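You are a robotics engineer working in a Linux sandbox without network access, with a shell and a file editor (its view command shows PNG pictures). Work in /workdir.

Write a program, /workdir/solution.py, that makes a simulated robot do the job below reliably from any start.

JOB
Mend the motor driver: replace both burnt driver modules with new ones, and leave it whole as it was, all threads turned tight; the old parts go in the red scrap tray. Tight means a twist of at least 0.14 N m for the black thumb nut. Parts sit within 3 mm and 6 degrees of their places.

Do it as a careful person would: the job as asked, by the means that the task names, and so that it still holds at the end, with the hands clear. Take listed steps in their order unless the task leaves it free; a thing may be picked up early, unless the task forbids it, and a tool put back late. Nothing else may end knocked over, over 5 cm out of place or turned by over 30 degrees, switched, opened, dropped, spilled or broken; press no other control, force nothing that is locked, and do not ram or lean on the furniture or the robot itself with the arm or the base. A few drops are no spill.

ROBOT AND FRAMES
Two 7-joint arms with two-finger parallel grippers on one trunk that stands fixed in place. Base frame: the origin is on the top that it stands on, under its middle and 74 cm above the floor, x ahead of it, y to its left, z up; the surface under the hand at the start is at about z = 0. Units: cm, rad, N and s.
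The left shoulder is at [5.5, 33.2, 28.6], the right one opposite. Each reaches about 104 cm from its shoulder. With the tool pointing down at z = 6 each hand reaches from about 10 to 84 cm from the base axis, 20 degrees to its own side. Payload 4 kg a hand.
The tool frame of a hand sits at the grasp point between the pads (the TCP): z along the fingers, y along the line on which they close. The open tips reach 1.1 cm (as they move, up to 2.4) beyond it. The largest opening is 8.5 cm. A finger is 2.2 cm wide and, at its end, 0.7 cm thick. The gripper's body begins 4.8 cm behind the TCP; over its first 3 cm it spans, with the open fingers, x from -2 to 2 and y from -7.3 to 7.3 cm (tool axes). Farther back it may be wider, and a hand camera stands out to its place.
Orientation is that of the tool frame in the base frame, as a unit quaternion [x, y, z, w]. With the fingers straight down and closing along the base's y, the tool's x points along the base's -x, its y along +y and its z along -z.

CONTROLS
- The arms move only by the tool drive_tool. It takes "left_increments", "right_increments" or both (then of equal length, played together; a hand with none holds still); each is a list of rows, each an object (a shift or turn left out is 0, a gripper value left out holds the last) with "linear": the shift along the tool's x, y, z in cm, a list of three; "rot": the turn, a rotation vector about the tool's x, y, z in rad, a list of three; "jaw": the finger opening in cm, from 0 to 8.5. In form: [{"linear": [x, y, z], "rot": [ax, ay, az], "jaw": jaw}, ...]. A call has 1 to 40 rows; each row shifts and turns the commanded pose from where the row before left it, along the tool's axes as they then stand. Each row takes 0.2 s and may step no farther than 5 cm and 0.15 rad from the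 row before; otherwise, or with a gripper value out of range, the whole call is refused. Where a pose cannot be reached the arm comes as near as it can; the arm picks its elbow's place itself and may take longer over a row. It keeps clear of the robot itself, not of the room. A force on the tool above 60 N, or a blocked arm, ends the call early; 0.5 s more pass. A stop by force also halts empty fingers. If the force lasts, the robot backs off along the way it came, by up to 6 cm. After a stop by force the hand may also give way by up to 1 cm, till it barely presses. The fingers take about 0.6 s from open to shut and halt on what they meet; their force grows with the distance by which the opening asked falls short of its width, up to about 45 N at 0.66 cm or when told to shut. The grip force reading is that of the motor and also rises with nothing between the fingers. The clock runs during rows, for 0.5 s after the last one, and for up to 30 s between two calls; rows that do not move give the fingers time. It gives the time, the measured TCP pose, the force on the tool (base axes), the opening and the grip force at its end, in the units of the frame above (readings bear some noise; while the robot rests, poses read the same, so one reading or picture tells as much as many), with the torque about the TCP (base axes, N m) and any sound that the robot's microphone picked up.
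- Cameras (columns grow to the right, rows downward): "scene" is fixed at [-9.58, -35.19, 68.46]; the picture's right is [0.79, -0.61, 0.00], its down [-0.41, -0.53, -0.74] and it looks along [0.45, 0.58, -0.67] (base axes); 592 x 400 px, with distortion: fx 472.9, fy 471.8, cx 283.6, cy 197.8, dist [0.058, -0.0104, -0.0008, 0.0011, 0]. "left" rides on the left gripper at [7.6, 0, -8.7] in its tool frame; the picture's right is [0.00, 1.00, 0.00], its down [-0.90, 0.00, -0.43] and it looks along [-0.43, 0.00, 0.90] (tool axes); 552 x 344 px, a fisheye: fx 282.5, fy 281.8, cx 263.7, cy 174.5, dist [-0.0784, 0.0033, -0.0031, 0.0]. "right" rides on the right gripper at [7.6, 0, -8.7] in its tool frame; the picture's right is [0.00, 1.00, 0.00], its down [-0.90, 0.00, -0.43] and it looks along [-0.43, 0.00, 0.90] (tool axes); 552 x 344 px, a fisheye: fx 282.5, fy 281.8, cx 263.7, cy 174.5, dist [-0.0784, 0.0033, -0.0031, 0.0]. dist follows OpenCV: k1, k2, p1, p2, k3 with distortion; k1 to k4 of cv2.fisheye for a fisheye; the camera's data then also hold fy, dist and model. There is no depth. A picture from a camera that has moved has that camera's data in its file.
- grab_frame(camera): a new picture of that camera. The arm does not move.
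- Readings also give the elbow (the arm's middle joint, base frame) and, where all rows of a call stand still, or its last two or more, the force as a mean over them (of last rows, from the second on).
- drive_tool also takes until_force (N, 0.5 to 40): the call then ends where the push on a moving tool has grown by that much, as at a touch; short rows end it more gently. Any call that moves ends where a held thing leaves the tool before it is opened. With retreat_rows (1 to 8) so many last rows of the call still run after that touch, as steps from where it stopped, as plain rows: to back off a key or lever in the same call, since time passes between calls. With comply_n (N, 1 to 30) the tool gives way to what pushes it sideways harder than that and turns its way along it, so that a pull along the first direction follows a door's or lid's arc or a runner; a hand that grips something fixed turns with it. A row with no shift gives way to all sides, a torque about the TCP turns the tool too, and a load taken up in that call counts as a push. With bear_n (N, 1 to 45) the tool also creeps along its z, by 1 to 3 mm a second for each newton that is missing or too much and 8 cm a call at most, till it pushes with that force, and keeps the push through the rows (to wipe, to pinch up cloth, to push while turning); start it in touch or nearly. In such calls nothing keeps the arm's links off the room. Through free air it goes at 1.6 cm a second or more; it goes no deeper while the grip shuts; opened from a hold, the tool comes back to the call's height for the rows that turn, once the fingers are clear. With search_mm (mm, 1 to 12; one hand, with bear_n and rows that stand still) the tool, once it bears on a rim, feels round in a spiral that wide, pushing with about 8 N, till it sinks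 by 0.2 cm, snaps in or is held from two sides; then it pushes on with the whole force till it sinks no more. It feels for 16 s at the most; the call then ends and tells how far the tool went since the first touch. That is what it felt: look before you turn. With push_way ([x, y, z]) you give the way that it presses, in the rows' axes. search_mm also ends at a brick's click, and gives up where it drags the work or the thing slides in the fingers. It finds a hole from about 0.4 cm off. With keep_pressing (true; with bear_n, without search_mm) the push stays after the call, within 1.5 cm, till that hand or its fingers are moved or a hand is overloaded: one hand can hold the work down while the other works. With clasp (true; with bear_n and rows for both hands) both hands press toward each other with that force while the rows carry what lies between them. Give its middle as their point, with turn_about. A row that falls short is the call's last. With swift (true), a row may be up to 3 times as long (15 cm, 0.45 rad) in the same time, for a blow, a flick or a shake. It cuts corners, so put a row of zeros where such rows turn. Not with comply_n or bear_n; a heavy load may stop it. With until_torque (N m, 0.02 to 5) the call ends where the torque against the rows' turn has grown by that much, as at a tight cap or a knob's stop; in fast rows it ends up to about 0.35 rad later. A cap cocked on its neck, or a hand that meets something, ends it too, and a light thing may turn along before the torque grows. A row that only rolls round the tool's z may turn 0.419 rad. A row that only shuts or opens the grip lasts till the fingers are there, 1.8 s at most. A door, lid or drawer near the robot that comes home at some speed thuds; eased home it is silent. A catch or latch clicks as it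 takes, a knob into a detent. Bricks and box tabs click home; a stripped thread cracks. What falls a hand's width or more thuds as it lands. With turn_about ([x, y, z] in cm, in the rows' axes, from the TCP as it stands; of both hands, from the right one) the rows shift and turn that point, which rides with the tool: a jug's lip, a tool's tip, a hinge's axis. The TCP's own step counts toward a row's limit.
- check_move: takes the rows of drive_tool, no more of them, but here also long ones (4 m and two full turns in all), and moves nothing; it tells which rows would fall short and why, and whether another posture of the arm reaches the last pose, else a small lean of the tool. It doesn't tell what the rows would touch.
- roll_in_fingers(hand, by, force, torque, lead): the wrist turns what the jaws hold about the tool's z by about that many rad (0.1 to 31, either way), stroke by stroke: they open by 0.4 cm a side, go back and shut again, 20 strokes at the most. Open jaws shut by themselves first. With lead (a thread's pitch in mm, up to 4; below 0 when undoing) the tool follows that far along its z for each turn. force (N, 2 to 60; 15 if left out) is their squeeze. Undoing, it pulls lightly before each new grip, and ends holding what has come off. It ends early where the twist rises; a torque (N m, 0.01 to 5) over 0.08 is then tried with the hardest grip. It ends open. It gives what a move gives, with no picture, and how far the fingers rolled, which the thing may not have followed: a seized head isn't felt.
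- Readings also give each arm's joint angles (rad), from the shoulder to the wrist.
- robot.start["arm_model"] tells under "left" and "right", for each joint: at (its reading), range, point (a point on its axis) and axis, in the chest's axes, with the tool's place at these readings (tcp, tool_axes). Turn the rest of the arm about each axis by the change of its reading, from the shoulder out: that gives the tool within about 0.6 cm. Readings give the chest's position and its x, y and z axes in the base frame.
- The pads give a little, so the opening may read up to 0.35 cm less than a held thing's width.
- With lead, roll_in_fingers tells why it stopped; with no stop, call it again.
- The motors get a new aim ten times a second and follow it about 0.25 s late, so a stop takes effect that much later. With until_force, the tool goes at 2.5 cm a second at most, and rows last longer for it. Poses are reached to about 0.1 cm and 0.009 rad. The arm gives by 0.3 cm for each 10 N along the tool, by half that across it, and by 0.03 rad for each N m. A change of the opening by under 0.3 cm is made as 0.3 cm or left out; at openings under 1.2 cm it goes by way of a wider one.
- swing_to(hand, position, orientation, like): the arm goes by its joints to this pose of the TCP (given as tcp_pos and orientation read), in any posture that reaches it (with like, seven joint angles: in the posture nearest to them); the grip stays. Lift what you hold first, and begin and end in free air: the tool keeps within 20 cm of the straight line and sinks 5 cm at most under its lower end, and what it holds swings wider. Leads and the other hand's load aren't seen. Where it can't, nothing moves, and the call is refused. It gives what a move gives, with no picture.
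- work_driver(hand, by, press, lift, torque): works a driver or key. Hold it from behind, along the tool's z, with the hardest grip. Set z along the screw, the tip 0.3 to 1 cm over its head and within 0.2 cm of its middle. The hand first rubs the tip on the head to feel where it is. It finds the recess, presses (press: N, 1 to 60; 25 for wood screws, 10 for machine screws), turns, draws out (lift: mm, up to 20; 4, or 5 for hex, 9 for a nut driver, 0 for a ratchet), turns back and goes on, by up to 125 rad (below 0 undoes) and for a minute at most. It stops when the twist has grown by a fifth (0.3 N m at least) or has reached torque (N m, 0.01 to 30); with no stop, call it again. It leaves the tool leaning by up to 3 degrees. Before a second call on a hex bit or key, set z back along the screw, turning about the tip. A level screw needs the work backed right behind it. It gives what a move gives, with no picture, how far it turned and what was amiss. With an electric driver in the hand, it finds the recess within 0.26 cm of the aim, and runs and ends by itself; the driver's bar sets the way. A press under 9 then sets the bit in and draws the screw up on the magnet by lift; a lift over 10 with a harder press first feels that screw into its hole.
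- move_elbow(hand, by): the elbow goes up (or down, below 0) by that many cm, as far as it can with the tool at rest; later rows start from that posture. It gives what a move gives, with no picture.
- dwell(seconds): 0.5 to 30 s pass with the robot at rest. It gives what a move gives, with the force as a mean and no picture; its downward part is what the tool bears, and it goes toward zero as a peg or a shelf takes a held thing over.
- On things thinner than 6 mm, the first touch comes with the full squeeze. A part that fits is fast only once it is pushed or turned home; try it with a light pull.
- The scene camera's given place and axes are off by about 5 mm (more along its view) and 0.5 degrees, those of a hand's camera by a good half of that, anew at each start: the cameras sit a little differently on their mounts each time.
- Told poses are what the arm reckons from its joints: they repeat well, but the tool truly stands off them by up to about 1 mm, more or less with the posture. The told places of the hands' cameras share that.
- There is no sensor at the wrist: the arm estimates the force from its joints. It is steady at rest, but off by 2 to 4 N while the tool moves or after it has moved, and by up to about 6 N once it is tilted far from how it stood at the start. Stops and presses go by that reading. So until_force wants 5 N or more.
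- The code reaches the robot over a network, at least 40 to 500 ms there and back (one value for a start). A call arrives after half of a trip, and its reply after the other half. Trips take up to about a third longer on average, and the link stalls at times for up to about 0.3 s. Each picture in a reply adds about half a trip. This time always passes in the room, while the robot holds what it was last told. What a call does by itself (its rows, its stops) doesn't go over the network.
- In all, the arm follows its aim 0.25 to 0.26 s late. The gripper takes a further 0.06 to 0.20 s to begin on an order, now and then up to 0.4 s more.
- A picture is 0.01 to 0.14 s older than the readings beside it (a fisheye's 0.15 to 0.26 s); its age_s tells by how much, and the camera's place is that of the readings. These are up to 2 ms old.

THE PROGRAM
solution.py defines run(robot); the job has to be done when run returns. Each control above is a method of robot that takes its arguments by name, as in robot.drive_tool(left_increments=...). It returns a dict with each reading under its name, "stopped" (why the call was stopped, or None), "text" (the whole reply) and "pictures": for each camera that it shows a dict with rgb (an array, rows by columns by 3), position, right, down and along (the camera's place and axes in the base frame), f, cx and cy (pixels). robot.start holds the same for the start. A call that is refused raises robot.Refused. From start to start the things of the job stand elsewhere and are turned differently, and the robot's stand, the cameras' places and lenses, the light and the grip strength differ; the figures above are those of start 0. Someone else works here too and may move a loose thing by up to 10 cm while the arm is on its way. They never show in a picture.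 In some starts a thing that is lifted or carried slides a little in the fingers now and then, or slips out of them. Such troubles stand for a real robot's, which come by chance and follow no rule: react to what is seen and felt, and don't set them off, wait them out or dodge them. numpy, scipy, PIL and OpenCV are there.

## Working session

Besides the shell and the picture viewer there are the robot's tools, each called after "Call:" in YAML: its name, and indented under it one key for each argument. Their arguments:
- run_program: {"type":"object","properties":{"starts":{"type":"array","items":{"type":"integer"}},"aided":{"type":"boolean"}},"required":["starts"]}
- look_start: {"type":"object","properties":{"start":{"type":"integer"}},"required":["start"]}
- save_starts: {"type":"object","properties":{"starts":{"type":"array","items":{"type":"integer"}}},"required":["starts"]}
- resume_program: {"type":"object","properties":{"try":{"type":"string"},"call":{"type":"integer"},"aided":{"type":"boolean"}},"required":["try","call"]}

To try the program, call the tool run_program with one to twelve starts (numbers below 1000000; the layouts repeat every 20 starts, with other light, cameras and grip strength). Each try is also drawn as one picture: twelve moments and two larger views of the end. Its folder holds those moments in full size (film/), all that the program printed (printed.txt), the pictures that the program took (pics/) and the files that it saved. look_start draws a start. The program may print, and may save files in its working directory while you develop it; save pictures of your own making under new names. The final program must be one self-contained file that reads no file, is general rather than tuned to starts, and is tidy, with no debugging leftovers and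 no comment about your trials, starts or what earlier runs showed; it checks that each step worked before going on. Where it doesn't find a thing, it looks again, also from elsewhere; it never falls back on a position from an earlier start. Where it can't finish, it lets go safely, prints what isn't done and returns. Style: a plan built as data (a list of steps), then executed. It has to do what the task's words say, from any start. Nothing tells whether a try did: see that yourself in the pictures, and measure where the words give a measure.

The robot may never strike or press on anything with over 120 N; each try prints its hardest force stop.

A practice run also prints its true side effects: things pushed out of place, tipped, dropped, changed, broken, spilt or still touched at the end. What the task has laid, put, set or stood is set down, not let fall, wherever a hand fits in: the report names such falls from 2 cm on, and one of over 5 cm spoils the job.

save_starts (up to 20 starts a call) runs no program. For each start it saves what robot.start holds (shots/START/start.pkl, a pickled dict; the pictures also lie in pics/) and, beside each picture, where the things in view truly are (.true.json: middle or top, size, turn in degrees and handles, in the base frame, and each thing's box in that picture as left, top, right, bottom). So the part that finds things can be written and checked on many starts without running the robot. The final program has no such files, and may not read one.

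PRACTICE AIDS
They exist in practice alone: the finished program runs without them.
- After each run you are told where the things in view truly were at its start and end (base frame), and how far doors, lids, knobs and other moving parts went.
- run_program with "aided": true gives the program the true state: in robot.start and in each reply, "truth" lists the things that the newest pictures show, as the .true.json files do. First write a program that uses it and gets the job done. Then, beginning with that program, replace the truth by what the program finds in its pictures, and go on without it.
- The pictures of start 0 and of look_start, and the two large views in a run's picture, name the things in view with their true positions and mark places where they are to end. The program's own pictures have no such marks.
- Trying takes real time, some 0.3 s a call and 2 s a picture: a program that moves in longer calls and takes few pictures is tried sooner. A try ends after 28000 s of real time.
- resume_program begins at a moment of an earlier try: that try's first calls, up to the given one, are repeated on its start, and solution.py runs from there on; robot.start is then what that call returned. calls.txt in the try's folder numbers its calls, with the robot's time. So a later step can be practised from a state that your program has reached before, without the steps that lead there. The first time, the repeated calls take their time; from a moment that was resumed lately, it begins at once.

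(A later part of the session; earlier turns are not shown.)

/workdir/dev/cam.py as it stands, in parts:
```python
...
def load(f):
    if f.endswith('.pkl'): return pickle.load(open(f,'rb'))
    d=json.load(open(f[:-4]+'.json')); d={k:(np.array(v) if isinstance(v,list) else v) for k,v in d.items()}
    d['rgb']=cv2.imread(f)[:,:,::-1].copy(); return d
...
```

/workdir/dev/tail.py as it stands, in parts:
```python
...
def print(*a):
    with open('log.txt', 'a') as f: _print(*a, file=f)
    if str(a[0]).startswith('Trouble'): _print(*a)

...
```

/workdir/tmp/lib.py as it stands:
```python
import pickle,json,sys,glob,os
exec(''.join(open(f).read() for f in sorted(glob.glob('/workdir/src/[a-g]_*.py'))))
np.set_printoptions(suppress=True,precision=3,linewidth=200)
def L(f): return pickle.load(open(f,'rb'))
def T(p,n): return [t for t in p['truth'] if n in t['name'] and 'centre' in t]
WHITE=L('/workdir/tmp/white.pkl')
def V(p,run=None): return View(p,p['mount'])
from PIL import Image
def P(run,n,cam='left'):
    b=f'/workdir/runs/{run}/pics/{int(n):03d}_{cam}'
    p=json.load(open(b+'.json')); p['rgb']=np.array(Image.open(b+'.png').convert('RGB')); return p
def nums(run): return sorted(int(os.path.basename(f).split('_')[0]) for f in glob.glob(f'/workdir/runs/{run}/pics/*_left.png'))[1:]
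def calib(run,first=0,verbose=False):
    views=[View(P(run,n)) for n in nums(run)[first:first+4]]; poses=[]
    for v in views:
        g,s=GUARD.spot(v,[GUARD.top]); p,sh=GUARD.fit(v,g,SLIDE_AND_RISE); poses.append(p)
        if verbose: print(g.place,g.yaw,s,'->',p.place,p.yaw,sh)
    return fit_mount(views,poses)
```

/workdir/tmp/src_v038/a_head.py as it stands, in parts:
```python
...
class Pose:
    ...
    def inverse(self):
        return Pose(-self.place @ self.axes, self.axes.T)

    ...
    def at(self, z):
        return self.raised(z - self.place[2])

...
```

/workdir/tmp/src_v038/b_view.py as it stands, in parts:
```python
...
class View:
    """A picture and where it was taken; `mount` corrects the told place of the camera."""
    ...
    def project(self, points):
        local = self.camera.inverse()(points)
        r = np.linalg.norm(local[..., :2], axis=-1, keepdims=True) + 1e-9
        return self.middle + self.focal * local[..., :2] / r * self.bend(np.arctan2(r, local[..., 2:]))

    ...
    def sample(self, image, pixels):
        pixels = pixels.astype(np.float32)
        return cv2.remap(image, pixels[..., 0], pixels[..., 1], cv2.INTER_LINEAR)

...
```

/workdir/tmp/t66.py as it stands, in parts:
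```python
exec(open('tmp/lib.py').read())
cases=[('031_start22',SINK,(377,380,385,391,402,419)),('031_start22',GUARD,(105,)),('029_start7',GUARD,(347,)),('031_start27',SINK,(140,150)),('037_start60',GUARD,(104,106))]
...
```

Call:
run_program:
  starts: [64,65,66,67,68,69,70,71,72,73,74,75]

```text
start 64: the program ran to its end; ended at 1196 s after 489 calls; force stops 0; side effects: none; picture: runs/038_start64/film.png
truly, at the start (base frame, cm): heat sink middle [33.5, 12.0, 4.5], turned -90.0 degrees; fan block middle [33.5, 12.0, 6.0], turned -90.0 degrees; yellow fan guard middle [33.5, 12.0, 7.1], turned -90.0 degrees; red driver module middle [20.0, -2.7, 0.8], turned 160.0 degrees; red driver module middle [16.9, -10.6, 0.8], turned -71.0 degrees; black thumb nut middle [33.5, 19.8, 8.2], turned -90.0 degrees; black thumb nut middle [33.5, 4.2, 8.2], turned -90.0 degrees; red scrap tray top [37.0, -6.5, 1.4], turned -90.0 degrees; red scrap tray middle [37.0, -6.5, 2.1], turned -90.0 degrees; driver leaflet middle [58.2, 7.7, 13.3], turned -90.0 degrees; yellow cloth middle [32.7, -30.8, 2.3], its own corners [[42.0, -29.8, 0.1], [38.1, -36.1, 0.1], [27.2, -34.9, 0.1], [29.7, -21.2, 1.0]], 22% lying open; driver chassis middle [33.5, 12.0, 4.6], turned -90.0 degrees; repair fixture board middle [33.5, 14.0, 1.0], turned -90.0 degrees
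truly, at the end (base frame, cm): heat sink middle [33.5, 12.0, 4.5], turned -91.0 degrees; fan block middle [33.5, 12.0, 6.0], turned -91.0 degrees; yellow fan guard middle [33.5, 12.0, 7.1], turned -91.0 degrees; black thumb nut middle [33.6, 19.8, 8.2], turned 86.0 degrees; black thumb nut middle [33.4, 4.2, 8.2], turned 78.0 degrees; burnt driver module middle [37.0, -8.6, 2.2], turned 90.0 degrees; burnt driver module middle [37.0, -4.7, 2.2], turned 90.0 degrees; red scrap tray top [37.0, -6.5, 1.4], turned -90.0 degrees; driver chassis middle [33.5, 12.0, 4.6], turned -91.0 degrees; repair fixture board middle [33.5, 14.0, 1.0], turned -90.0 degrees; servo box middle [23.5, -56.0, 1.7], turned -87.0 degrees; yellow cloth middle [32.7, -30.8, 2.3], its own corners [[42.0, -29.8, 0.1], [38.1, -36.1, 0.1], [27.2, -34.9, 0.1], [29.7, -21.2, 1.0]], 22% lying open; logger box middle [7.5, -56.0, 2.0], turned -87.0 degrees; screen box middle [29.5, -73.0, 1.5], turned -87.0 degrees; driver leaflet middle [58.2, 7.7, 13.3], turned -90.0 degrees; red scrap tray middle [37.0, -6.5, 2.1], turned -90.0 degrees
The driver is mended.

start 65: the program ran to its end; ended at 1316 s after 525 calls; force stops 0; side effects: none; picture: runs/038_start65/film.png
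truly, at the start (base frame, cm): heat sink middle [28.5, 17.0, 4.5], turned -90.0 degrees; fan block middle [28.5, 17.0, 6.0], turned -90.0 degrees; yellow fan guard middle [28.5, 17.0, 7.1], turned -90.0 degrees; red driver module middle [14.5, 4.1, 0.8], turned -29.0 degrees; red driver module middle [19.8, -11.1, 0.8], turned 148.0 degrees; black thumb nut middle [28.5, 24.8, 8.2], turned -90.0 degrees; black thumb nut middle [28.5, 9.2, 8.2], turned -90.0 degrees; red scrap tray top [30.4, -1.2, 1.4], turned 12.0 degrees; red scrap tray middle [30.4, -1.2, 2.1], turned 12.0 degrees; driver chassis middle [28.5, 17.0, 4.6], turned -90.0 degrees; repair fixture board middle [28.5, 19.0, 1.0], turned -90.0 degrees; driver leaflet middle [55.1, 25.1, 13.3], turned -86.0 degrees; yellow cloth middle [27.7, -25.8, 2.3], its own corners [[37.0, -24.8, 0.1], [33.1, -31.1, 0.1], [22.2, -29.9, 0.1], [24.7, -16.2, 1.0]], 22% lying open
truly, at the end (base frame, cm): heat sink middle [28.5, 17.0, 4.5], turned -91.0 degrees; fan block middle [28.5, 16.9, 6.0], turned -91.0 degrees; yellow fan guard middle [28.5, 16.9, 7.1], turned -91.0 degrees; black thumb nut middle [28.6, 24.8, 8.2], turned 17.0 degrees; black thumb nut middle [28.4, 9.2, 8.2], turned 81.0 degrees; burnt driver module middle [32.3, -0.7, 2.2], turned -168.0 degrees; burnt driver module middle [28.7, -1.9, 2.2], turned 12.0 degrees; red scrap tray top [30.4, -1.2, 1.4], turned 12.0 degrees; driver chassis middle [28.5, 17.0, 4.6], turned -91.0 degrees; repair fixture board middle [28.5, 19.0, 1.0], turned -90.0 degrees; servo box middle [18.5, -51.0, 1.7], turned -87.0 degrees; screen box middle [24.5, -68.0, 1.5], turned -87.0 degrees; carton leaflet middle [49.4, -65.0, 13.3], turned -90.0 degrees;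 brown carton left top flap middle [14.5, -67.0, 0.8], turned to 0.0 degrees (shut 90.0, open 0.0); driver leaflet middle [55.1, 25.1, 13.3], turned -86.0 degrees; red scrap tray middle [30.4, -1.2, 2.1], turned 12.0 degrees
truly, parts that move: brown carton left top flap turns from 90 (shut) to 0 (open) degrees: 0 at the start, 0 to 0 on the way, 0 at the end
The driver is mended.

start 66: the program ran to its end; ended at 1243 s after 511 calls; force stops 0; side effects: none; picture: runs/038_start66/film.png
truly, at the start (base frame, cm): heat sink middle [33.5, 12.0, 4.5], turned -90.0 degrees; fan block middle [33.5, 12.0, 6.0], turned -90.0 degrees; yellow fan guard middle [33.5, 12.0, 7.1], turned -90.0 degrees; red driver module middle [24.3, -0.9, 1.8], turned 47.0 degrees; red driver module middle [29.9, -16.9, 0.8], turned -51.0 degrees; black thumb nut middle [33.5, 19.8, 8.2], turned -90.0 degrees; black thumb nut middle [33.5, 4.2, 8.2], turned -90.0 degrees; red scrap tray top [37.0, -6.5, 1.4], turned -90.0 degrees; red scrap tray middle [37.0, -6.5, 2.1], turned -90.0 degrees; driver leaflet middle [59.0, 17.3, 13.3], turned -89.0 degrees; yellow cloth middle [32.7, -30.8, 2.3], its own corners [[42.0, -29.8, 0.1], [38.1, -36.1, 0.1], [27.2, -34.9, 0.1], [29.7, -21.2, 1.0]], 22% lying open; repair fixture board middle [33.5, 14.0, 1.0], turned -90.0 degrees; driver chassis middle [33.5, 12.0, 4.6], turned -90.0 degrees
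truly, at the end (base frame, cm): heat sink middle [33.6, 12.0, 4.5], turned -90.0 degrees; fan block middle [33.6, 12.0, 6.0], turned -90.0 degrees; yellow fan guard middle [33.6, 12.0, 7.1], turned -90.0 degrees; black thumb nut middle [33.6, 19.8, 8.2], turned 6.0 degrees; black thumb nut middle [33.5, 4.2, 8.2], turned 84.0 degrees; burnt driver module middle [37.1, -8.6, 2.2], turned 89.0 degrees; burnt driver module middle [37.3, -4.5, 2.2], turned 90.0 degrees; red scrap tray top [37.1, -6.5, 1.4], turned -90.0 degrees; driver chassis middle [33.6, 12.0, 4.6], turned -90.0 degrees; repair fixture board middle [33.5, 14.0, 1.0], turned -90.0 degrees; servo box middle [23.5, -56.0, 1.7], turned -87.0 degrees; yellow cloth middle [32.7, -30.8, 2.3], its own corners [[42.0, -29.8, 0.1], [38.1, -36.1, 0.1], [27.2, -34.9, 0.1], [29.7, -21.2, 1.0]], 22% lying open; driver leaflet middle [59.0, 17.3, 13.3], turned -89.0 degrees; logger box middle [7.5, -56.0, 2.0], turned -87.0 degrees; screen box middle [29.5, -73.0, 1.5], turned -87.0 degrees; red scrap tray middle [37.1, -6.5, 2.1], turned -90.0 degrees
truly, parts that move: brown carton left top flap turns from 90 (shut) to 0 (open) degrees: 0 at the start, 0 to 0 on the way, 0 at the end; brown carton front top flap turns from 90 (shut) to 0 (open) degrees: 0 at the start, 0 to 0 on the way, 0 at the end
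The driver is mended.

start 67: the program ran to its end; ended at 1236 s after 526 calls; force stops 0; side effects: none; picture: runs/038_start67/film.png
truly, at the start (base frame, cm): heat sink middle [33.5, 12.0, 4.5], turned -90.0 degrees; fan block middle [33.5, 12.0, 6.0], turned -90.0 degrees; yellow fan guard middle [33.5, 12.0, 7.1], turned -90.0 degrees; red driver module middle [22.7, -4.9, 1.8], turned 99.0 degrees; red driver module middle [22.2, -17.5, 0.8], turned -17.0 degrees; black thumb nut middle [33.5, 19.8, 8.2], turned -90.0 degrees; black thumb nut middle [33.5, 4.2, 8.2], turned -90.0 degrees; red scrap tray top [35.6, -6.8, 1.4], turned -17.0 degrees; red scrap tray middle [35.6, -6.8, 2.1], turned -17.0 degrees; driver leaflet middle [58.1, 8.4, 13.3], turned -88.0 degrees; repair fixture board middle [33.5, 14.0, 1.0], turned -90.0 degrees; driver chassis middle [33.5, 12.0, 4.6], turned -90.0 degrees; yellow cloth middle [32.7, -30.8, 2.3], its own corners [[42.0, -29.8, 0.1], [38.1, -36.1, 0.1], [27.2, -34.9, 0.1], [29.7, -21.2, 1.0]], 22% lying open
truly, at the end (base frame, cm): heat sink middle [33.4, 12.1, 4.5], turned -90.0 degrees; fan block middle [33.5, 12.1, 6.0], turned -90.0 degrees; yellow fan guard middle [33.5, 12.1, 7.1], turned -90.0 degrees; black thumb nut middle [33.5, 19.8, 8.2], turned 93.0 degrees; black thumb nut middle [33.4, 4.2, 8.2], turned 63.0 degrees; burnt driver module middle [37.5, -7.3, 2.2], turned 163.0 degrees; burnt driver module middle [33.6, -5.9, 2.2], turned -17.0 degrees; red scrap tray top [35.6, -6.8, 1.4], turned -17.0 degrees; driver chassis middle [33.4, 12.0, 4.6], turned -90.0 degrees; repair fixture board middle [33.5, 14.0, 1.0], turned -90.0 degrees; servo box middle [23.5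, -56.0, 1.7], turned -87.0 degrees; yellow cloth middle [32.7, -30.8, 2.3], its own corners [[42.0, -29.8, 0.1], [38.1, -36.1, 0.1], [27.2, -34.9, 0.1], [29.7, -21.2, 1.0]], 22% lying open; logger box middle [7.5, -56.0, 2.0], turned -87.0 degrees; screen box middle [29.5, -73.0, 1.5], turned -87.0 degrees; driver leaflet middle [58.1, 8.4, 13.3], turned -88.0 degrees; red scrap tray middle [35.6, -6.8, 2.1], turned -17.0 degrees
truly, parts that move: brown carton left top flap turns from 90 (shut) to 0 (open) degrees: 0 at the start, 0 to 0 on the way, 0 at the end; brown carton front top flap turns from 90 (shut) to 0 (open) degrees: 0 at the start, 0 to 0 on the way, 0 at the end
Trouble with "screw on the right nut": the nut is no longer where it was
The driver is mended.

start 68: the program ran to its end; ended at 1312 s after 503 calls; force stops 0; side effects: none; picture: runs/038_start68/film.png
truly, at the start (base frame, cm): heat sink middle [33.5, 12.0, 4.5], turned -90.0 degrees; fan block middle [33.5, 12.0, 6.0], turned -90.0 degrees; yellow fan guard middle [33.5, 12.0, 7.1], turned -90.0 degrees; red driver module middle [22.7, -1.5, 1.8], turned 103.0 degrees; red driver module middle [19.2, -15.2, 0.8], turned -148.0 degrees; black thumb nut middle [33.5, 19.8, 8.2], turned -90.0 degrees; black thumb nut middle [33.5, 4.2, 8.2], turned -90.0 degrees; red scrap tray top [34.8, -7.1, 1.4], turned -174.0 degrees; red scrap tray middle [34.8, -7.1, 2.1], turned -174.0 degrees; driver leaflet middle [60.7, 10.4, 13.3], turned -96.0 degrees; yellow cloth middle [32.7, -30.8, 2.3], its own corners [[42.0, -29.8, 0.1], [38.1, -36.1, 0.1], [27.2, -34.9, 0.1], [29.7, -21.2, 1.0]], 22% lying open; driver chassis middle [33.5, 12.0, 4.6], turned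 -90.0 degrees; repair fixture board middle [33.5, 14.0, 1.0], turned -90.0 degrees
truly, at the end (base frame, cm): heat sink middle [33.6, 11.9, 4.5], turned -91.0 degrees; fan block middle [33.6, 12.0, 6.0], turned -91.0 degrees; yellow fan guard middle [33.6, 12.0, 7.1], turned -91.0 degrees; black thumb nut middle [33.6, 19.8, 8.2], turned 42.0 degrees; black thumb nut middle [33.4, 4.2, 8.2], turned 77.0 degrees; burnt driver module middle [36.9, -6.9, 2.2], turned -175.0 degrees; burnt driver module middle [33.0, -7.4, 2.2], turned 5.0 degrees; red scrap tray top [34.8, -7.1, 1.4], turned -174.0 degrees; driver chassis middle [33.5, 12.0, 4.6], turned -91.0 degrees; repair fixture board middle [33.5, 14.0, 1.0], turned -90.0 degrees; servo box middle [23.5, -56.0, 1.7], turned -87.0 degrees; yellow cloth middle [32.7, -30.8, 2.3], its own corners [[42.0, -29.8, 0.1], [38.1, -36.1, 0.1], [27.2, -34.9, 0.1], [29.7, -21.2, 1.0]], 22% lying open; logger box middle [7.5, -56.0, 2.0], turned -87.0 degrees; screen box middle [29.5, -73.0, 1.5], turned -87.0 degrees; red scrap tray middle [34.8, -7.1, 2.1], turned -174.0 degrees; brown carton left top flap middle [19.5, -72.0, 0.8], turned to 0.0 degrees (shut 90.0, open 0.0)
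truly, parts that move: brown carton left top flap turns from 90 (shut) to 0 (open) degrees: 0 at the start, 0 to 0 on the way, 0 at the end
The driver is mended.

start 69: the program ran to its end; ended at 1390 s after 524 calls; force stops 0; side effects: none; picture: runs/038_start69/film.png
truly, at the start (base frame, cm): heat sink middle [28.5, 2.0, 4.5], turned -90.0 degrees; fan block middle [28.5, 2.0, 6.0], turned -90.0 degrees; yellow fan guard middle [28.5, 2.0, 7.1], turned -90.0 degrees; red driver module middle [13.3, -15.0, 0.8], turned -76.0 degrees; red driver module middle [14.6, -22.2, 0.8], turned -39.0 degrees; black thumb nut middle [28.5, 9.8, 8.2], turned -90.0 degrees; black thumb nut middle [28.5, -5.8, 8.2], turned -90.0 degrees; red scrap tray top [32.0, -16.5, 1.4], turned -90.0 degrees; driver leaflet middle [54.7, -1.8, 13.3], turned -89.0 degrees; driver chassis middle [28.5, 2.0, 4.6], turned -90.0 degrees; repair fixture board middle [28.5, 4.0, 1.0], turned -90.0 degrees; yellow cloth middle [27.7, -40.8, 2.3], its own corners [[37.0, -39.8, 0.1], [33.1, -46.1, 0.1], [22.2, -44.9, 0.1], [24.7, -31.2, 1.0]], 22% lying open; red scrap tray middle [32.0, -16.5, 2.1], turned -90.0 degrees
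truly, at the end (base frame, cm): heat sink middle [28.6, 2.0, 4.5], turned -90.0 degrees; fan block middle [28.6, 2.0, 6.0], turned -90.0 degrees; yellow fan guard middle [28.6, 2.0, 7.1], turned -90.0 degrees; black thumb nut middle [28.6, 9.8, 8.2], turned 85.0 degrees; black thumb nut middle [28.6, -5.8, 8.2], turned 90.0 degrees; burnt driver module middle [31.1, -18.6, 2.2], turned 90.0 degrees; burnt driver module middle [31.9, -14.4, 2.2], turned 89.0 degrees; red scrap tray top [32.0, -16.5, 1.4], turned -90.0 degrees; driver chassis middle [28.6, 2.0, 4.6], turned -90.0 degrees; repair fixture board middle [28.5, 4.0, 1.0], turned -90.0 degrees; yellow cloth middle [27.7, -40.8, 2.3], its own corners [[37.0, -39.8, 0.1], [33.1, -46.1, 0.1], [22.2, -44.9, 0.1], [24.7, -31.2, 1.0]], 22% lying open; servo box middle [18.5, -66.0, 1.7], turned -87.0 degrees; red scrap tray middle [32.0, -16.5, 2.1], turned -90.0 degrees; driver leaflet middle [54.7, -1.8, 13.3], turned -89.0 degrees; logger box middle [2.5, -66.0, 2.0], turned -87.0 degrees; carton leaflet middle [49.4, -80.0, 13.3], turned -90.0 degrees
The driver is mended.

start 70: the program ran to its end; ended at 1267 s after 493 calls; force stops 0; side effects: none; picture: runs/038_start70/film.png
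truly, at the start (base frame, cm): heat sink middle [33.5, 12.0, 4.5], turned -90.0 degrees; fan block middle [33.5, 12.0, 6.0], turned -90.0 degrees; yellow fan guard middle [33.5, 12.0, 7.1], turned -90.0 degrees; red driver module middle [17.2, 2.3, 0.8], turned 49.0 degrees; red driver module middle [22.0, -16.4, 0.8], turned 111.0 degrees; black thumb nut middle [33.5, 19.8, 8.2], turned -90.0 degrees; black thumb nut middle [33.5, 4.2, 8.2], turned -90.0 degrees; red scrap tray top [34.7, -5.9, 1.4], turned -109.0 degrees; red scrap tray middle [34.7, -5.9, 2.1], turned -109.0 degrees; driver leaflet middle [59.6, 7.5, 13.3], turned -95.0 degrees; yellow cloth middle [32.7, -30.8, 2.3], its own corners [[42.0, -29.8, 0.1], [38.1, -36.1, 0.1], [27.2, -34.9, 0.1], [29.7, -21.2, 1.0]], 22% lying open; driver chassis middle [33.5, 12.0, 4.6], turned -90.0 degrees; repair fixture board middle [33.5, 14.0, 1.0], turned -90.0 degrees
truly, at the end (base frame, cm): heat sink middle [33.6, 12.0, 4.5], turned -91.0 degrees; fan block middle [33.5, 12.0, 6.0], turned -91.0 degrees; yellow fan guard middle [33.6, 12.0, 7.1], turned -91.0 degrees; black thumb nut middle [33.6, 19.8, 8.2], turned 30.0 degrees; black thumb nut middle [33.4, 4.2, 8.2], turned 70.0 degrees; burnt driver module middle [35.3, -4.1, 2.2], turned 71.0 degrees; burnt driver module middle [33.8, -7.8, 2.2], turned 71.0 degrees; red scrap tray top [34.7, -5.9, 1.4], turned -109.0 degrees; driver chassis middle [33.5, 12.0, 4.6], turned -91.0 degrees; repair fixture board middle [33.5, 14.0, 1.0], turned -90.0 degrees; servo box middle [23.5, -56.0, 1.7], turned -87.0 degrees; yellow cloth middle [32.7, -30.8, 2.3], its own corners [[42.0, -29.8, 0.1], [38.1, -36.1, 0.1], [27.2, -34.9, 0.1], [29.7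, -21.2, 1.0]], 22% lying open; logger box middle [7.5, -56.0, 2.0], turned -87.0 degrees; screen box middle [29.5, -73.0, 1.5], turned -87.0 degrees; red scrap tray middle [34.7, -5.9, 2.1], turned -109.0 degrees; brown carton left top flap middle [19.5, -72.0, 0.8], turned to 0.0 degrees (shut 90.0, open 0.0)
truly, parts that move: brown carton left top flap turns from 90 (shut) to 0 (open) degrees: 0 at the start, 0 to 0 on the way, 0 at the end
The driver is mended.

start 71: the program ran to its end; ended at 1219 s after 509 calls; force stops 0; side effects: none; picture: runs/038_start71/film.png
truly, at the start (base frame, cm): heat sink middle [33.5, 12.0, 4.5], turned -90.0 degrees; fan block middle [33.5, 12.0, 6.0], turned -90.0 degrees; yellow fan guard middle [33.5, 12.0, 7.1], turned -90.0 degrees; red driver module middle [20.3, -1.9, 0.8], turned -46.0 degrees; red driver module middle [21.9, -11.4, 1.8], turned -43.0 degrees; black thumb nut middle [33.5, 19.8, 8.2], turned -90.0 degrees; black thumb nut middle [33.5, 4.2, 8.2], turned -90.0 degrees; red scrap tray top [37.0, -6.5, 1.4], turned -90.0 degrees; driver leaflet middle [58.7, 20.6, 13.3], turned -92.0 degrees; red scrap tray middle [37.0, -6.5, 2.1], turned -90.0 degrees; repair fixture board middle [33.5, 14.0, 1.0], turned -90.0 degrees; driver chassis middle [33.5, 12.0, 4.6], turned -90.0 degrees; yellow cloth middle [32.7, -30.8, 2.3], its own corners [[42.0, -29.8, 0.1], [38.1, -36.1, 0.1], [27.2, -34.9, 0.1], [29.7, -21.2, 1.0]], 22% lying open
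truly, at the end (base frame, cm): heat sink middle [33.5, 12.0, 4.5], turned -90.0 degrees; fan block middle [33.5, 12.0, 6.0], turned -90.0 degrees; yellow fan guard middle [33.5, 11.9, 7.1], turned -90.0 degrees; black thumb nut middle [33.5, 19.8, 8.2], turned 27.0 degrees; black thumb nut middle [33.4, 4.2, 8.2], turned 41.0 degrees; burnt driver module middle [37.1, -8.2, 2.2], turned 90.0 degrees; burnt driver module middle [37.1, -4.4, 2.2], turned 90.0 degrees; red scrap tray top [37.0, -6.4, 1.4], turned -90.0 degrees; driver chassis middle [33.4, 12.0, 4.6], turned -90.0 degrees; repair fixture board middle [33.5, 14.0, 1.0], turned -90.0 degrees; servo box middle [23.5, -56.0, 1.7], turned -87.0 degrees; yellow cloth middle [32.7, -30.8, 2.3], its own corners [[42.0, -29.8, 0.1], [38.1, -36.1, 0.1], [27.2, -34.9, 0.1], [29.7, -21.2, 1.0]], 22% lying open; driver leaflet middle [58.7, 20.6, 13.3], turned -92.0 degrees; logger box middle [7.5, -56.0, 2.0], turned -87.0 degrees; screen box middle [29.5, -73.0, 1.5], turned -87.0 degrees; red scrap tray middle [37.0, -6.4, 2.1], turned -90.0 degrees
truly, parts that move: brown carton left top flap turns from 90 (shut) to 0 (open) degrees: 0 at the start, 0 to 0 on the way, 0 at the end
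The driver is mended.

start 72: the program ran to its end; ended at 1348 s after 514 calls; force stops 0; side effects: none; picture: runs/038_start72/film.png
truly, at the start (base frame, cm): heat sink middle [33.5, 12.0, 4.5], turned -90.0 degrees; fan block middle [33.5, 12.0, 6.0], turned -90.0 degrees; yellow fan guard middle [33.5, 12.0, 7.1], turned -90.0 degrees; red driver module middle [21.7, -1.6, 1.8], turned -89.0 degrees; red driver module middle [20.2, -10.8, 0.8], turned 87.0 degrees; black thumb nut middle [33.5, 19.8, 8.2], turned -90.0 degrees; black thumb nut middle [33.5, 4.2, 8.2], turned -90.0 degrees; red scrap tray top [37.0, -6.5, 1.4], turned -90.0 degrees; red scrap tray middle [37.0, -6.5, 2.1], turned -90.0 degrees; driver leaflet middle [57.6, 10.4, 13.3], turned -92.0 degrees; driver chassis middle [33.5, 12.0, 4.6], turned -90.0 degrees; repair fixture board middle [33.5, 14.0, 1.0], turned -90.0 degrees; yellow cloth middle [32.7, -30.8, 2.3], its own corners [[42.0, -29.8, 0.1], [38.1, -36.1, 0.1], [27.2, -34.9, 0.1], [29.7, -21.2, 1.0]], 22% lying open
truly, at the end (base frame, cm): heat sink middle [33.5, 11.9, 4.5], turned -91.0 degrees; fan block middle [33.5, 11.9, 6.0], turned -91.0 degrees; yellow fan guard middle [33.5, 11.9, 7.1], turned -91.0 degrees; black thumb nut middle [33.6, 19.8, 8.2], turned 93.0 degrees; black thumb nut middle [33.4, 4.2, 8.2], turned 60.0 degrees; burnt driver module middle [36.9, -8.6, 2.2], turned 90.0 degrees; burnt driver module middle [36.9, -4.7, 2.2], turned 90.0 degrees; red scrap tray top [37.0, -6.5, 1.4], turned -90.0 degrees; driver chassis middle [33.5, 12.0, 4.6], turned -91.0 degrees; repair fixture board middle [33.5, 14.0, 1.0], turned -90.0 degrees; servo box middle [23.5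, -56.0, 1.7], turned -87.0 degrees; yellow cloth middle [32.7, -30.8, 2.3], its own corners [[42.0, -29.8, 0.1], [38.1, -36.1, 0.1], [27.2, -34.9, 0.1], [29.7, -21.2, 1.0]], 22% lying open; driver leaflet middle [57.6, 10.4, 13.3], turned -92.0 degrees; logger box middle [7.5, -56.0, 2.0], turned -87.0 degrees; screen box middle [29.5, -73.0, 1.5], turned -87.0 degrees; red scrap tray middle [37.0, -6.5, 2.1], turned -90.0 degrees
truly, parts that move: brown carton left top flap turns from 90 (shut) to 0 (open) degrees: 0 at the start, 0 to 0 on the way, 0 at the end
The driver is mended.

start 73: the program ran to its end; ended at 1472 s after 547 calls; force stops 0; side effects: none; picture: runs/038_start73/film.png
truly, at the start (base frame, cm): heat sink middle [33.5, 12.0, 4.5], turned -90.0 degrees; fan block middle [33.5, 12.0, 6.0], turned -90.0 degrees; yellow fan guard middle [33.5, 12.0, 7.1], turned -90.0 degrees; red driver module middle [29.5, -4.0, 1.8], turned -105.0 degrees; red driver module middle [25.6, -15.2, 0.8], turned -168.0 degrees; black thumb nut middle [33.5, 19.8, 8.2], turned -90.0 degrees; black thumb nut middle [33.5, 4.2, 8.2], turned -90.0 degrees; red scrap tray top [37.0, -6.5, 1.4], turned -90.0 degrees; driver leaflet middle [60.5, 17.9, 13.3], turned -85.0 degrees; red scrap tray middle [37.0, -6.5, 2.1], turned -90.0 degrees; yellow cloth middle [32.7, -30.8, 2.3], its own corners [[42.0, -29.8, 0.1], [38.1, -36.1, 0.1], [27.2, -34.9, 0.1], [29.7, -21.2, 1.0]], 22% lying open; repair fixture board middle [33.5, 14.0, 1.0], turned -90.0 degrees; driver chassis middle [33.5, 12.0, 4.6], turned -90.0 degrees
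truly, at the end (base frame, cm): heat sink middle [33.6, 11.9, 4.5], turned -91.0 degrees; fan block middle [33.6, 12.0, 6.0], turned -91.0 degrees; yellow fan guard middle [33.6, 12.0, 7.1], turned -91.0 degrees; black thumb nut middle [33.6, 19.8, 8.2], turned 90.0 degrees; black thumb nut middle [33.4, 4.2, 8.2], turned 53.0 degrees; burnt driver module middle [37.0, -8.5, 2.2], turned 90.0 degrees; burnt driver module middle [37.2, -4.2, 2.2], turned 90.0 degrees; red scrap tray top [37.0, -6.5, 1.4], turned -90.0 degrees; driver chassis middle [33.5, 12.0, 4.6], turned -91.0 degrees; repair fixture board middle [33.5, 14.0, 1.0], turned -90.0 degrees; servo box middle [23.5, -56.0, 1.7], turned -87.0 degrees; yellow cloth middle [32.7, -30.8, 2.3], its own corners [[42.0, -29.8, 0.1], [38.1, -36.1, 0.1], [27.2, -34.9, 0.1], [29.7, -21.2, 1.0]], 22% lying open; logger box middle [7.5, -56.0, 2.0], turned -87.0 degrees; screen box middle [29.5, -73.0, 1.5], turned -87.0 degrees; driver leaflet middle [60.5, 17.9, 13.3], turned -85.0 degrees; red scrap tray middle [37.0, -6.5, 2.1], turned -90.0 degrees
truly, parts that move: brown carton left top flap turns from 90 (shut) to 0 (open) degrees: 0 at the start, 0 to 0 on the way, 0 at the end
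Trouble with "take off the fan block": it slipped out of the fingers
Trouble with "fit the second new module": the new module is no longer where it was
The driver is mended.

start 74: the program ran to its end; ended at 1191 s after 497 calls; force stops 0; side effects: none; picture: runs/038_start74/film.png
truly, at the start (base frame, cm): heat sink middle [28.5, 17.0, 4.5], turned -90.0 degrees; fan block middle [28.5, 17.0, 6.0], turned -90.0 degrees; yellow fan guard middle [28.5, 17.0, 7.1], turned -90.0 degrees; red driver module middle [14.8, 8.8, 0.8], turned 160.0 degrees; red driver module middle [13.8, -6.9, 0.8], turned 26.0 degrees; black thumb nut middle [28.5, 24.8, 8.2], turned -90.0 degrees; black thumb nut middle [28.5, 9.2, 8.2], turned -90.0 degrees; red scrap tray top [32.0, -1.5, 1.4], turned -90.0 degrees; driver leaflet middle [55.9, 10.4, 13.3], turned -93.0 degrees; red scrap tray middle [32.0, -1.5, 2.1], turned -90.0 degrees; repair fixture board middle [28.5, 19.0, 1.0], turned -90.0 degrees; driver chassis middle [28.5, 17.0, 4.6], turned -90.0 degrees; yellow cloth middle [27.7, -25.8, 2.3], its own corners [[37.0, -24.8, 0.1], [33.1, -31.1, 0.1], [22.2, -29.9, 0.1], [24.7, -16.2, 1.0]], 22% lying open
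truly, at the end (base frame, cm): heat sink middle [28.4, 16.9, 4.5], turned -90.0 degrees; fan block middle [28.4, 17.0, 6.0], turned -90.0 degrees; yellow fan guard middle [28.4, 17.0, 7.1], turned -90.0 degrees; black thumb nut middle [28.5, 24.8, 8.2], turned 24.0 degrees; black thumb nut middle [28.4, 9.2, 8.2], turned 83.0 degrees; burnt driver module middle [32.1, -3.6, 2.2], turned 90.0 degrees; burnt driver module middle [32.0, 0.6, 2.2], turned 90.0 degrees; red scrap tray top [32.0, -1.5, 1.4], turned -90.0 degrees; driver chassis middle [28.4, 17.0, 4.6], turned -90.0 degrees; repair fixture board middle [28.5, 19.0, 1.0], turned -90.0 degrees; servo box middle [18.5, -51.0, 1.7], turned -87.0 degrees; screen box middle [24.5, -68.0, 1.5], turned -87.0 degrees; carton leaflet middle [49.4, -65.0, 13.3], turned -90.0 degrees; brown carton left top flap middle [14.5, -67.0, 0.8], turned to 0.0 degrees (shut 90.0, open 0.0); yellow cloth middle [27.7, -25.8, 2.3], its own corners [[37.0, -24.8, 0.1], [33.1, -31.1, 0.1], [22.2, -29.9, 0.1], [24.7, -16.2, 1.0]], 22% lying open; red scrap tray middle [32.0, -1.5, 2.1], turned -90.0 degrees
truly, parts that move: brown carton left top flap turns from 90 (shut) to 0 (open) degrees: 0 at the start, 0 to 0 on the way, 0 at the end
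The driver is mended.

start 75: the program ran to its end; ended at 817 s after 387 calls; force stops 0; side effects: none; picture: runs/038_start75/film.png
truly, at the start (base frame, cm): heat sink middle [28.5, 12.0, 4.5], turned -90.0 degrees; fan block middle [28.5, 12.0, 6.0], turned -90.0 degrees; yellow fan guard middle [28.5, 12.0, 7.1], turned -90.0 degrees; red driver module middle [18.3, 0.1, 1.8], turned 0.0 degrees; red driver module middle [11.8, -10.4, 0.8], turned 131.0 degrees; black thumb nut middle [28.5, 19.8, 8.2], turned -90.0 degrees; black thumb nut middle [28.5, 4.2, 8.2], turned -90.0 degrees; red scrap tray top [32.0, -6.5, 1.4], turned -90.0 degrees; red scrap tray middle [32.0, -6.5, 2.1], turned -90.0 degrees; driver leaflet middle [55.6, 14.7, 13.3], turned -91.0 degrees; driver chassis middle [28.5, 12.0, 4.6], turned -90.0 degrees; yellow cloth middle [27.7, -30.8, 2.3], its own corners [[37.0, -29.8, 0.1], [33.1, -36.1, 0.1], [22.2, -34.9, 0.1], [24.7, -21.2, 1.0]], 22% lying open; repair fixture board middle [28.5, 14.0, 1.0], turned -90.0 degrees
truly, at the end (base frame, cm): heat sink middle [37.8, 14.0, 4.0], turned -90.0 degrees; fan block middle [37.9, 14.0, 2.5], turned -90.0 degrees; yellow fan guard middle [37.9, 13.9, 1.5], turned -90.0 degrees; red driver module middle [28.4, 16.6, 2.8], turned -90.0 degrees; red driver module middle [28.4, 13.6, 2.8], turned -90.0 degrees; red driver module middle [28.4, 10.6, 2.8], turned -90.0 degrees; red driver module middle [2.2, -9.1, 0.8], turned -141.0 degrees; black thumb nut middle [31.5, 27.1, 1.9], turned 136.0 degrees; black thumb nut middle [35.5, 27.1, 1.9], turned 179.0 degrees; burnt driver module middle [31.9, -8.3, 2.2], turned 89.0 degrees; burnt driver module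 middle [32.2, -4.5, 2.2], turned 90.0 degrees; red scrap tray top [32.0, -6.5, 1.4], turned -90.0 degrees; repair fixture board middle [28.5, 14.0, 1.0], turned -90.0 degrees; driver chassis middle [28.4, 12.1, 4.6], turned -90.0 degrees; servo box middle [18.5, -56.0, 1.7], turned -87.0 degrees; yellow cloth middle [27.7, -30.8, 2.3], its own corners [[37.0, -29.8, 0.1], [33.1, -36.1, 0.1], [22.2, -34.9, 0.1], [24.7, -21.2, 1.0]], 22% lying open
truly, parts that move: brown carton left top flap turns from 90 (shut) to 0 (open) degrees: 0 at the start, 0 to 0 on the way, 0 at the end
Trouble with "fit the second new module": it slipped out of the fingers
Trouble with "fit the second new module": the new module was not found
Trouble with "fit the second new module": the new module was not found
Trouble with "fit the second new module": the new module was not found
Not done: fit the second new module; put on the heat sink; put on the fan block; put on the fan guard; screw on the left nut; screw on the right nut; withdraw
```

```bash
cd /workdir && cmp solution.py tmp/final/solution_038.py && python3 - <<'F'
import glob,json,os
r='038_start75'
fs=sorted(glob.glob(f'runs/{r}/pics/*_left.json'),key=lambda f:int(os.path.basename(f).split('_')[0]))
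for f in fs[-45:]:
    p=json.load(open(f)); print(os.path.basename(f)[:4],[round(x,1) for x in p['position']],end=' | ')
F
echo; sed -n 295,345p runs/038_start75/calls.txt | tr '\n' ';'
```

```text
235_ [25.6, 0.5, 20.2] | 237_ [24.2, 13.7, 20.2] | 241_ [25.9, 0.4, 16.7] | 256_ [34.0, 12.3, 20.7] | 265_ [34.0, 12.3, 20.7] | 267_ [34.0, 12.3, 20.7] | 310_ [36.7, -6.6, 24.7] | 313_ [34.0, 12.3, 20.8] | 318_ [28.1, -6.8, 26.6] | 320_ [19.7, -10.1, 20.2] | 322_ [18.2, 3.1, 20.3] | 326_ [16.8, -16.0, 15.7] | 338_ [34.0, 12.3, 20.8] | 343_ [23.9, -6.0, 20.2] | 345_ [22.4, 7.2, 20.2] | 347_ [22.4, -19.4, 20.3] | 349_ [28.0, -6.8, 26.7] | 351_ [22.0, -1.8, 26.6] | 354_ [26.1, -19.8, 26.7] | 357_ [38.1, -3.8, 26.7] | 360_ [28.0, 8.2, 26.7] | 362_ [38.0, 12.2, 26.7] | 365_ [36.0, 26.2, 26.7] | 372_ [33.9, 12.2, 20.7] | 376_ [23.9, -6.1, 20.3] | 378_ [22.5, 7.2, 20.2] | 380_ [22.4, -19.4, 20.3] | 382_ [28.0, -6.8, 26.7] | 384_ [22.0, -1.8, 26.7] | 387_ [26.1, -19.8, 26.7] | 390_ [38.0, -3.7, 26.7] | 393_ [27.9, 8.2, 26.6] | 396_ [38.0, 12.3, 26.7] | 399_ [36.0, 26.2, 26.7] | 405_ [33.9, 12.3, 20.8] | 409_ [23.9, -6.2, 20.3] | 411_ [22.4, 7.2, 20.2] | 413_ [22.4, -19.4, 20.3] | 415_ [28.0, -6.7, 26.7] | 417_ [21.9, -1.8, 26.6] | 420_ [26.1, -19.8, 26.7] | 424_ [38.0, -3.8, 26.7] | 427_ [27.9, 8.2, 26.7] | 429_ [37.9, 12.2, 26.6] | 432_ [35.9, 26.2, 26.6] | 
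295 683.1 s drive_tool;296 684.7 s swing_to;297 686.4 s swing_to;298 686.8 s grab_frame;299 690.3 s swing_to;300 690.6 s grab_frame;301 697.5 s swing_to;302 697.8 s grab_frame;303 702.2 s swing_to;304 702.5 s grab_frame;305 704.2 s swing_to;306 704.6 s grab_frame;307 706.2 s swing_to;308 707.9 s swing_to;309 708.2 s grab_frame;310 709.9 s swing_to;311 711.3 s swing_to;312 711.6 s grab_frame;313 713.2 s swing_to;314 715.0 s swing_to;315 715.3 s grab_frame;316 717.5 s swing_to;317 717.9 s grab_frame;318 719.6 s swing_to;319 721.3 s swing_to;320 721.6 s grab_frame;321 722.5 s drive_tool;322 723.3 s drive_tool;323 724.0 s swing_to;324 725.8 s swing_to;325 727.8 s swing_to;326 728.1 s grab_frame;327 729.1 s drive_tool;328 730.8 s swing_to;329 732.4 s swing_to;330 732.8 s grab_frame;331 736.2 s swing_to;332 736.6 s grab_frame;333 743.5 s swing_to;334 743.9 s grab_frame;335 748.4 s swing_to;336 748.7 s grab_frame;337 750.4 s swing_to;338 750.8 s grab_frame;339 752.5 s swing_to;340 754.1 s swing_to;341 754.5 s grab_frame;342 756.0 s swing_to;343 757.4 s swing_to;344 757.7 s grab_frame;345 759.3 s swing_to;
```

View /workdir/runs/038_start75/film.png

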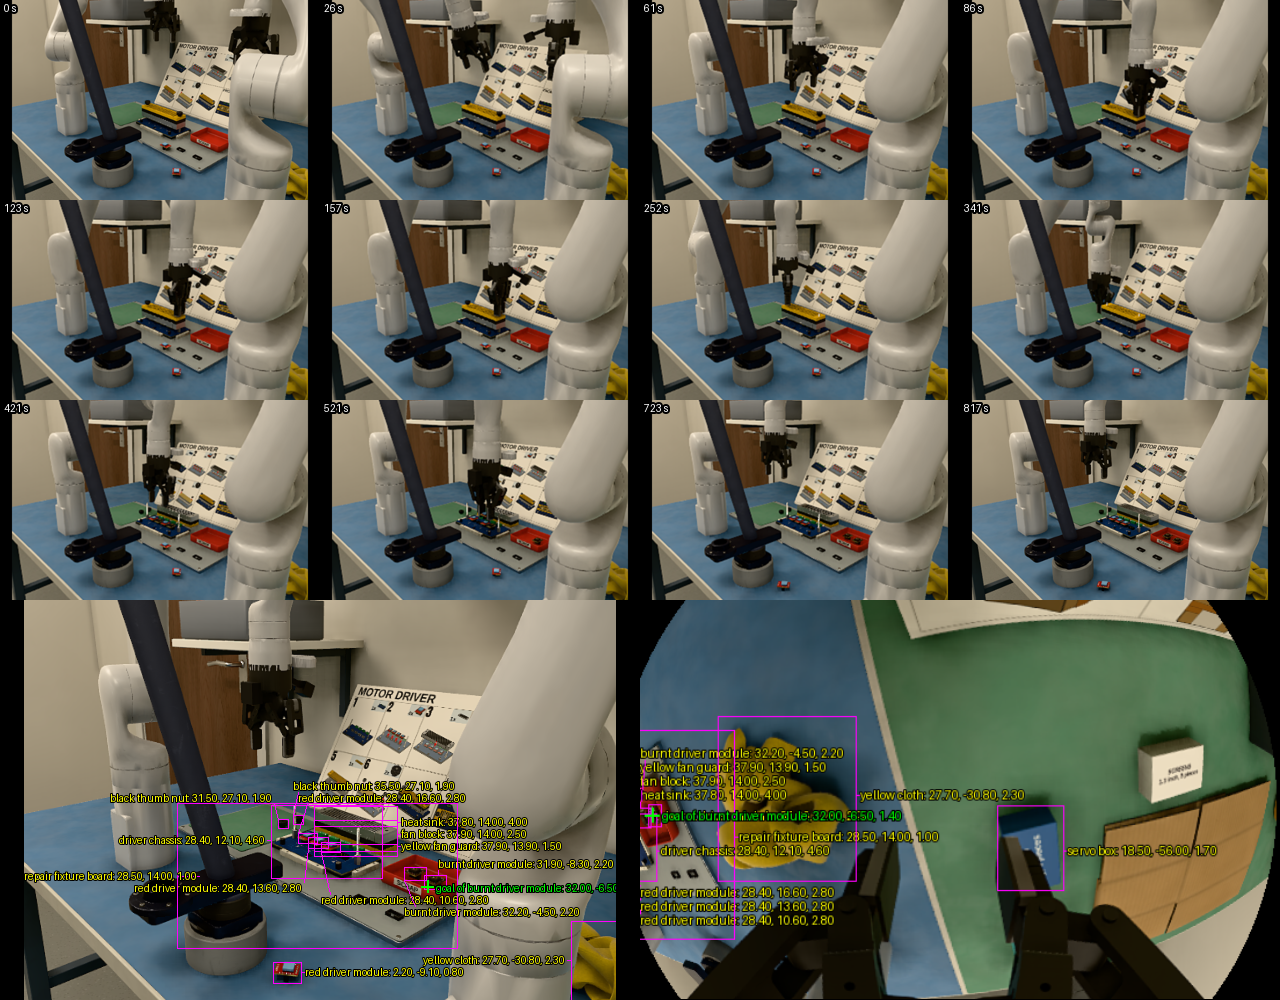

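View /workdir/runs/038_start73/film.png

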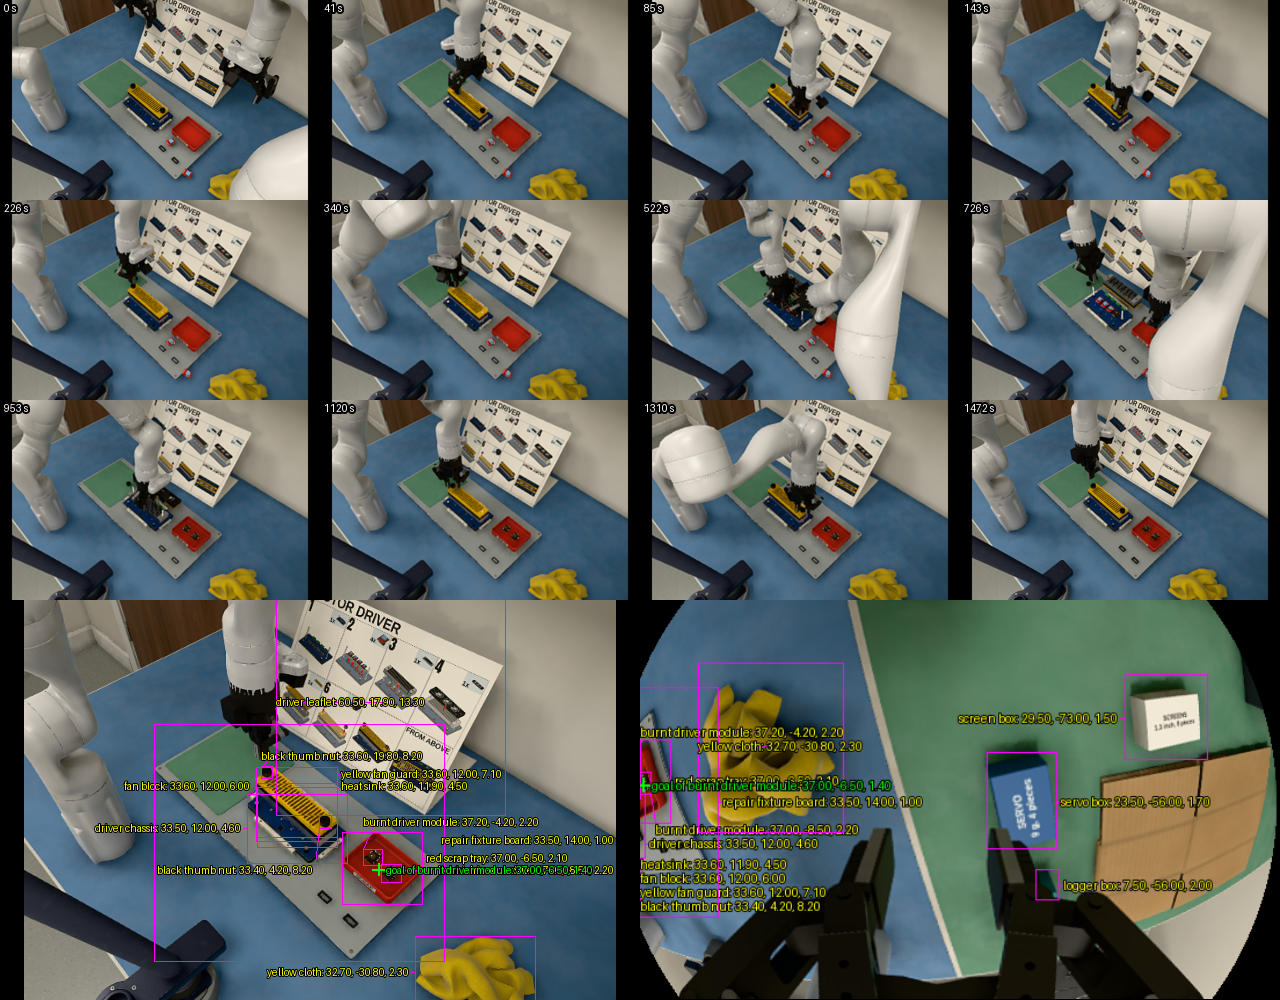

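```bash
cd /workdir && cat > tmp/t67.py <<'F'
exec(open('tmp/lib.py').read())
tiles=[]
for s in range(64,76):
    run=f'038_start{s}'; m,g,_=calib(run); site=g.at(0); last=None
    for n in nums(run):
        pos=np.array(json.load(open(f'runs/{run}/pics/{n:03d}_left.json'))['position'])
        x,y,z=site.inverse()(pos)
        if abs(x-5.6)<0.5 and abs(y)<0.5 and 20<z<21.5: last=n
    v=View(P(run,last),m)
    ys,xs=np.meshgrid(np.arange(-7.5,7.5,0.035),np.arange(-3,3,0.035))
    im=np.uint8(v.sample(v.rgb,v.project(site(np.dstack([xs,ys,np.full_like(xs,3.4)])))))
    im=np.ascontiguousarray(im); cv2.putText(im,f'{s}',(4,18),0,0.6,(255,255,0),2); tiles.append(im)
Image.fromarray(np.vstack([np.hstack(tiles[i:i+3]) for i in range(0,12,3)])).save('tmp/m67.png')
F
timeout 500 python3 tmp/t67.py
python3 - <<'F'
import glob,re
for f in sorted(glob.glob('/workdir/runs/0[23]*/log.txt')):
    seq=[];out=[]
    for l in open(f):
        if l.startswith('  twist') and len(l.split())==3: seq.append(float(l.split()[1]))
        elif seq and ('jaw' in l or l.startswith('==')): out.append(round(max(seq),2)); seq=[]
    if out: print(f.split('/')[-2],out)
F
grep -il "crack\|thud" runs/038_*/*.txt
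```

```text
027_start1 [0.4, 0.29]
027_start12 [0.47, 0.41]
027_start14 [0.55, 0.38]
027_start15 [0.52, 0.55]
027_start16 [0.35, 0.5]
027_start2 [0.49, 0.36]
027_start9 [0.64, 0.51]
028_start14 [0.55, 0.47]
029_start0 [0.53, 0.56]
029_start10 [0.56, 0.59]
029_start13 [0.62, 0.42]
029_start17 [0.44, 0.7]
029_start18 [0.46, 0.48]
029_start19 [0.44, 0.42]
029_start3 [0.36, 0.43]
029_start5 [0.47, 0.45]
029_start6 [0.51, 0.38]
029_start7 [0.41, 0.44]
029_start8 [0.41, 0.37]
031_start11 [0.46, 0.51]
```

View /workdir/tmp/m67.png

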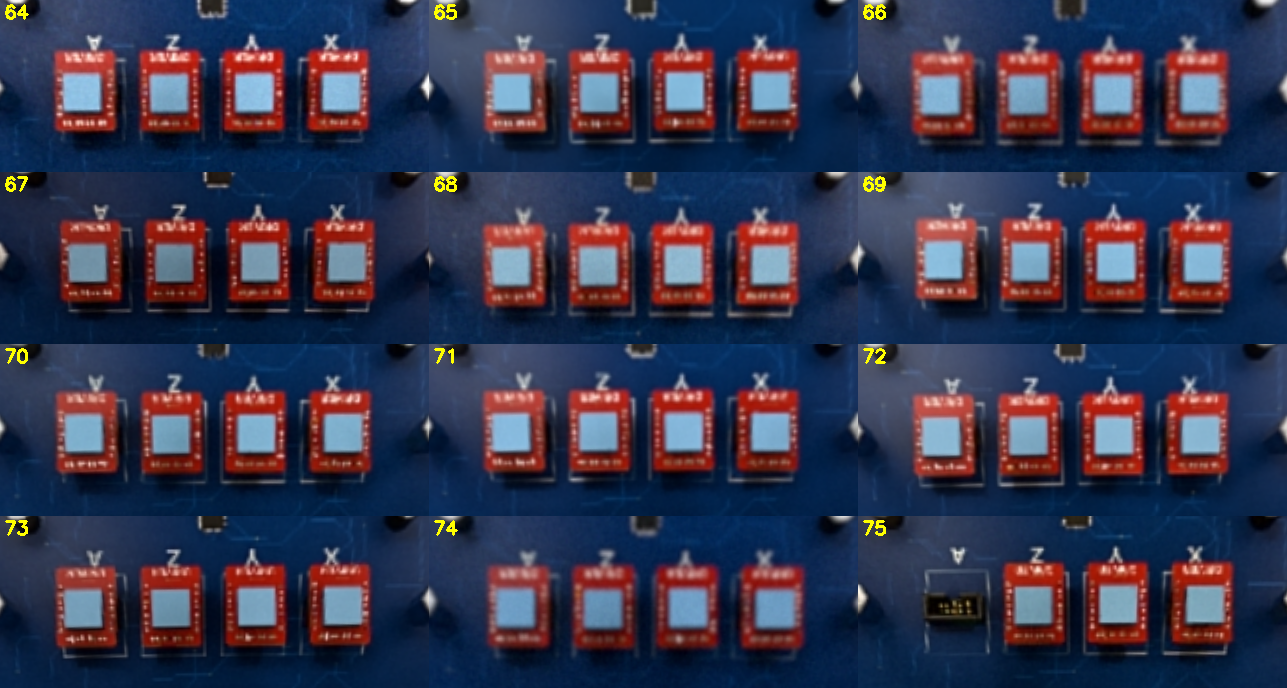

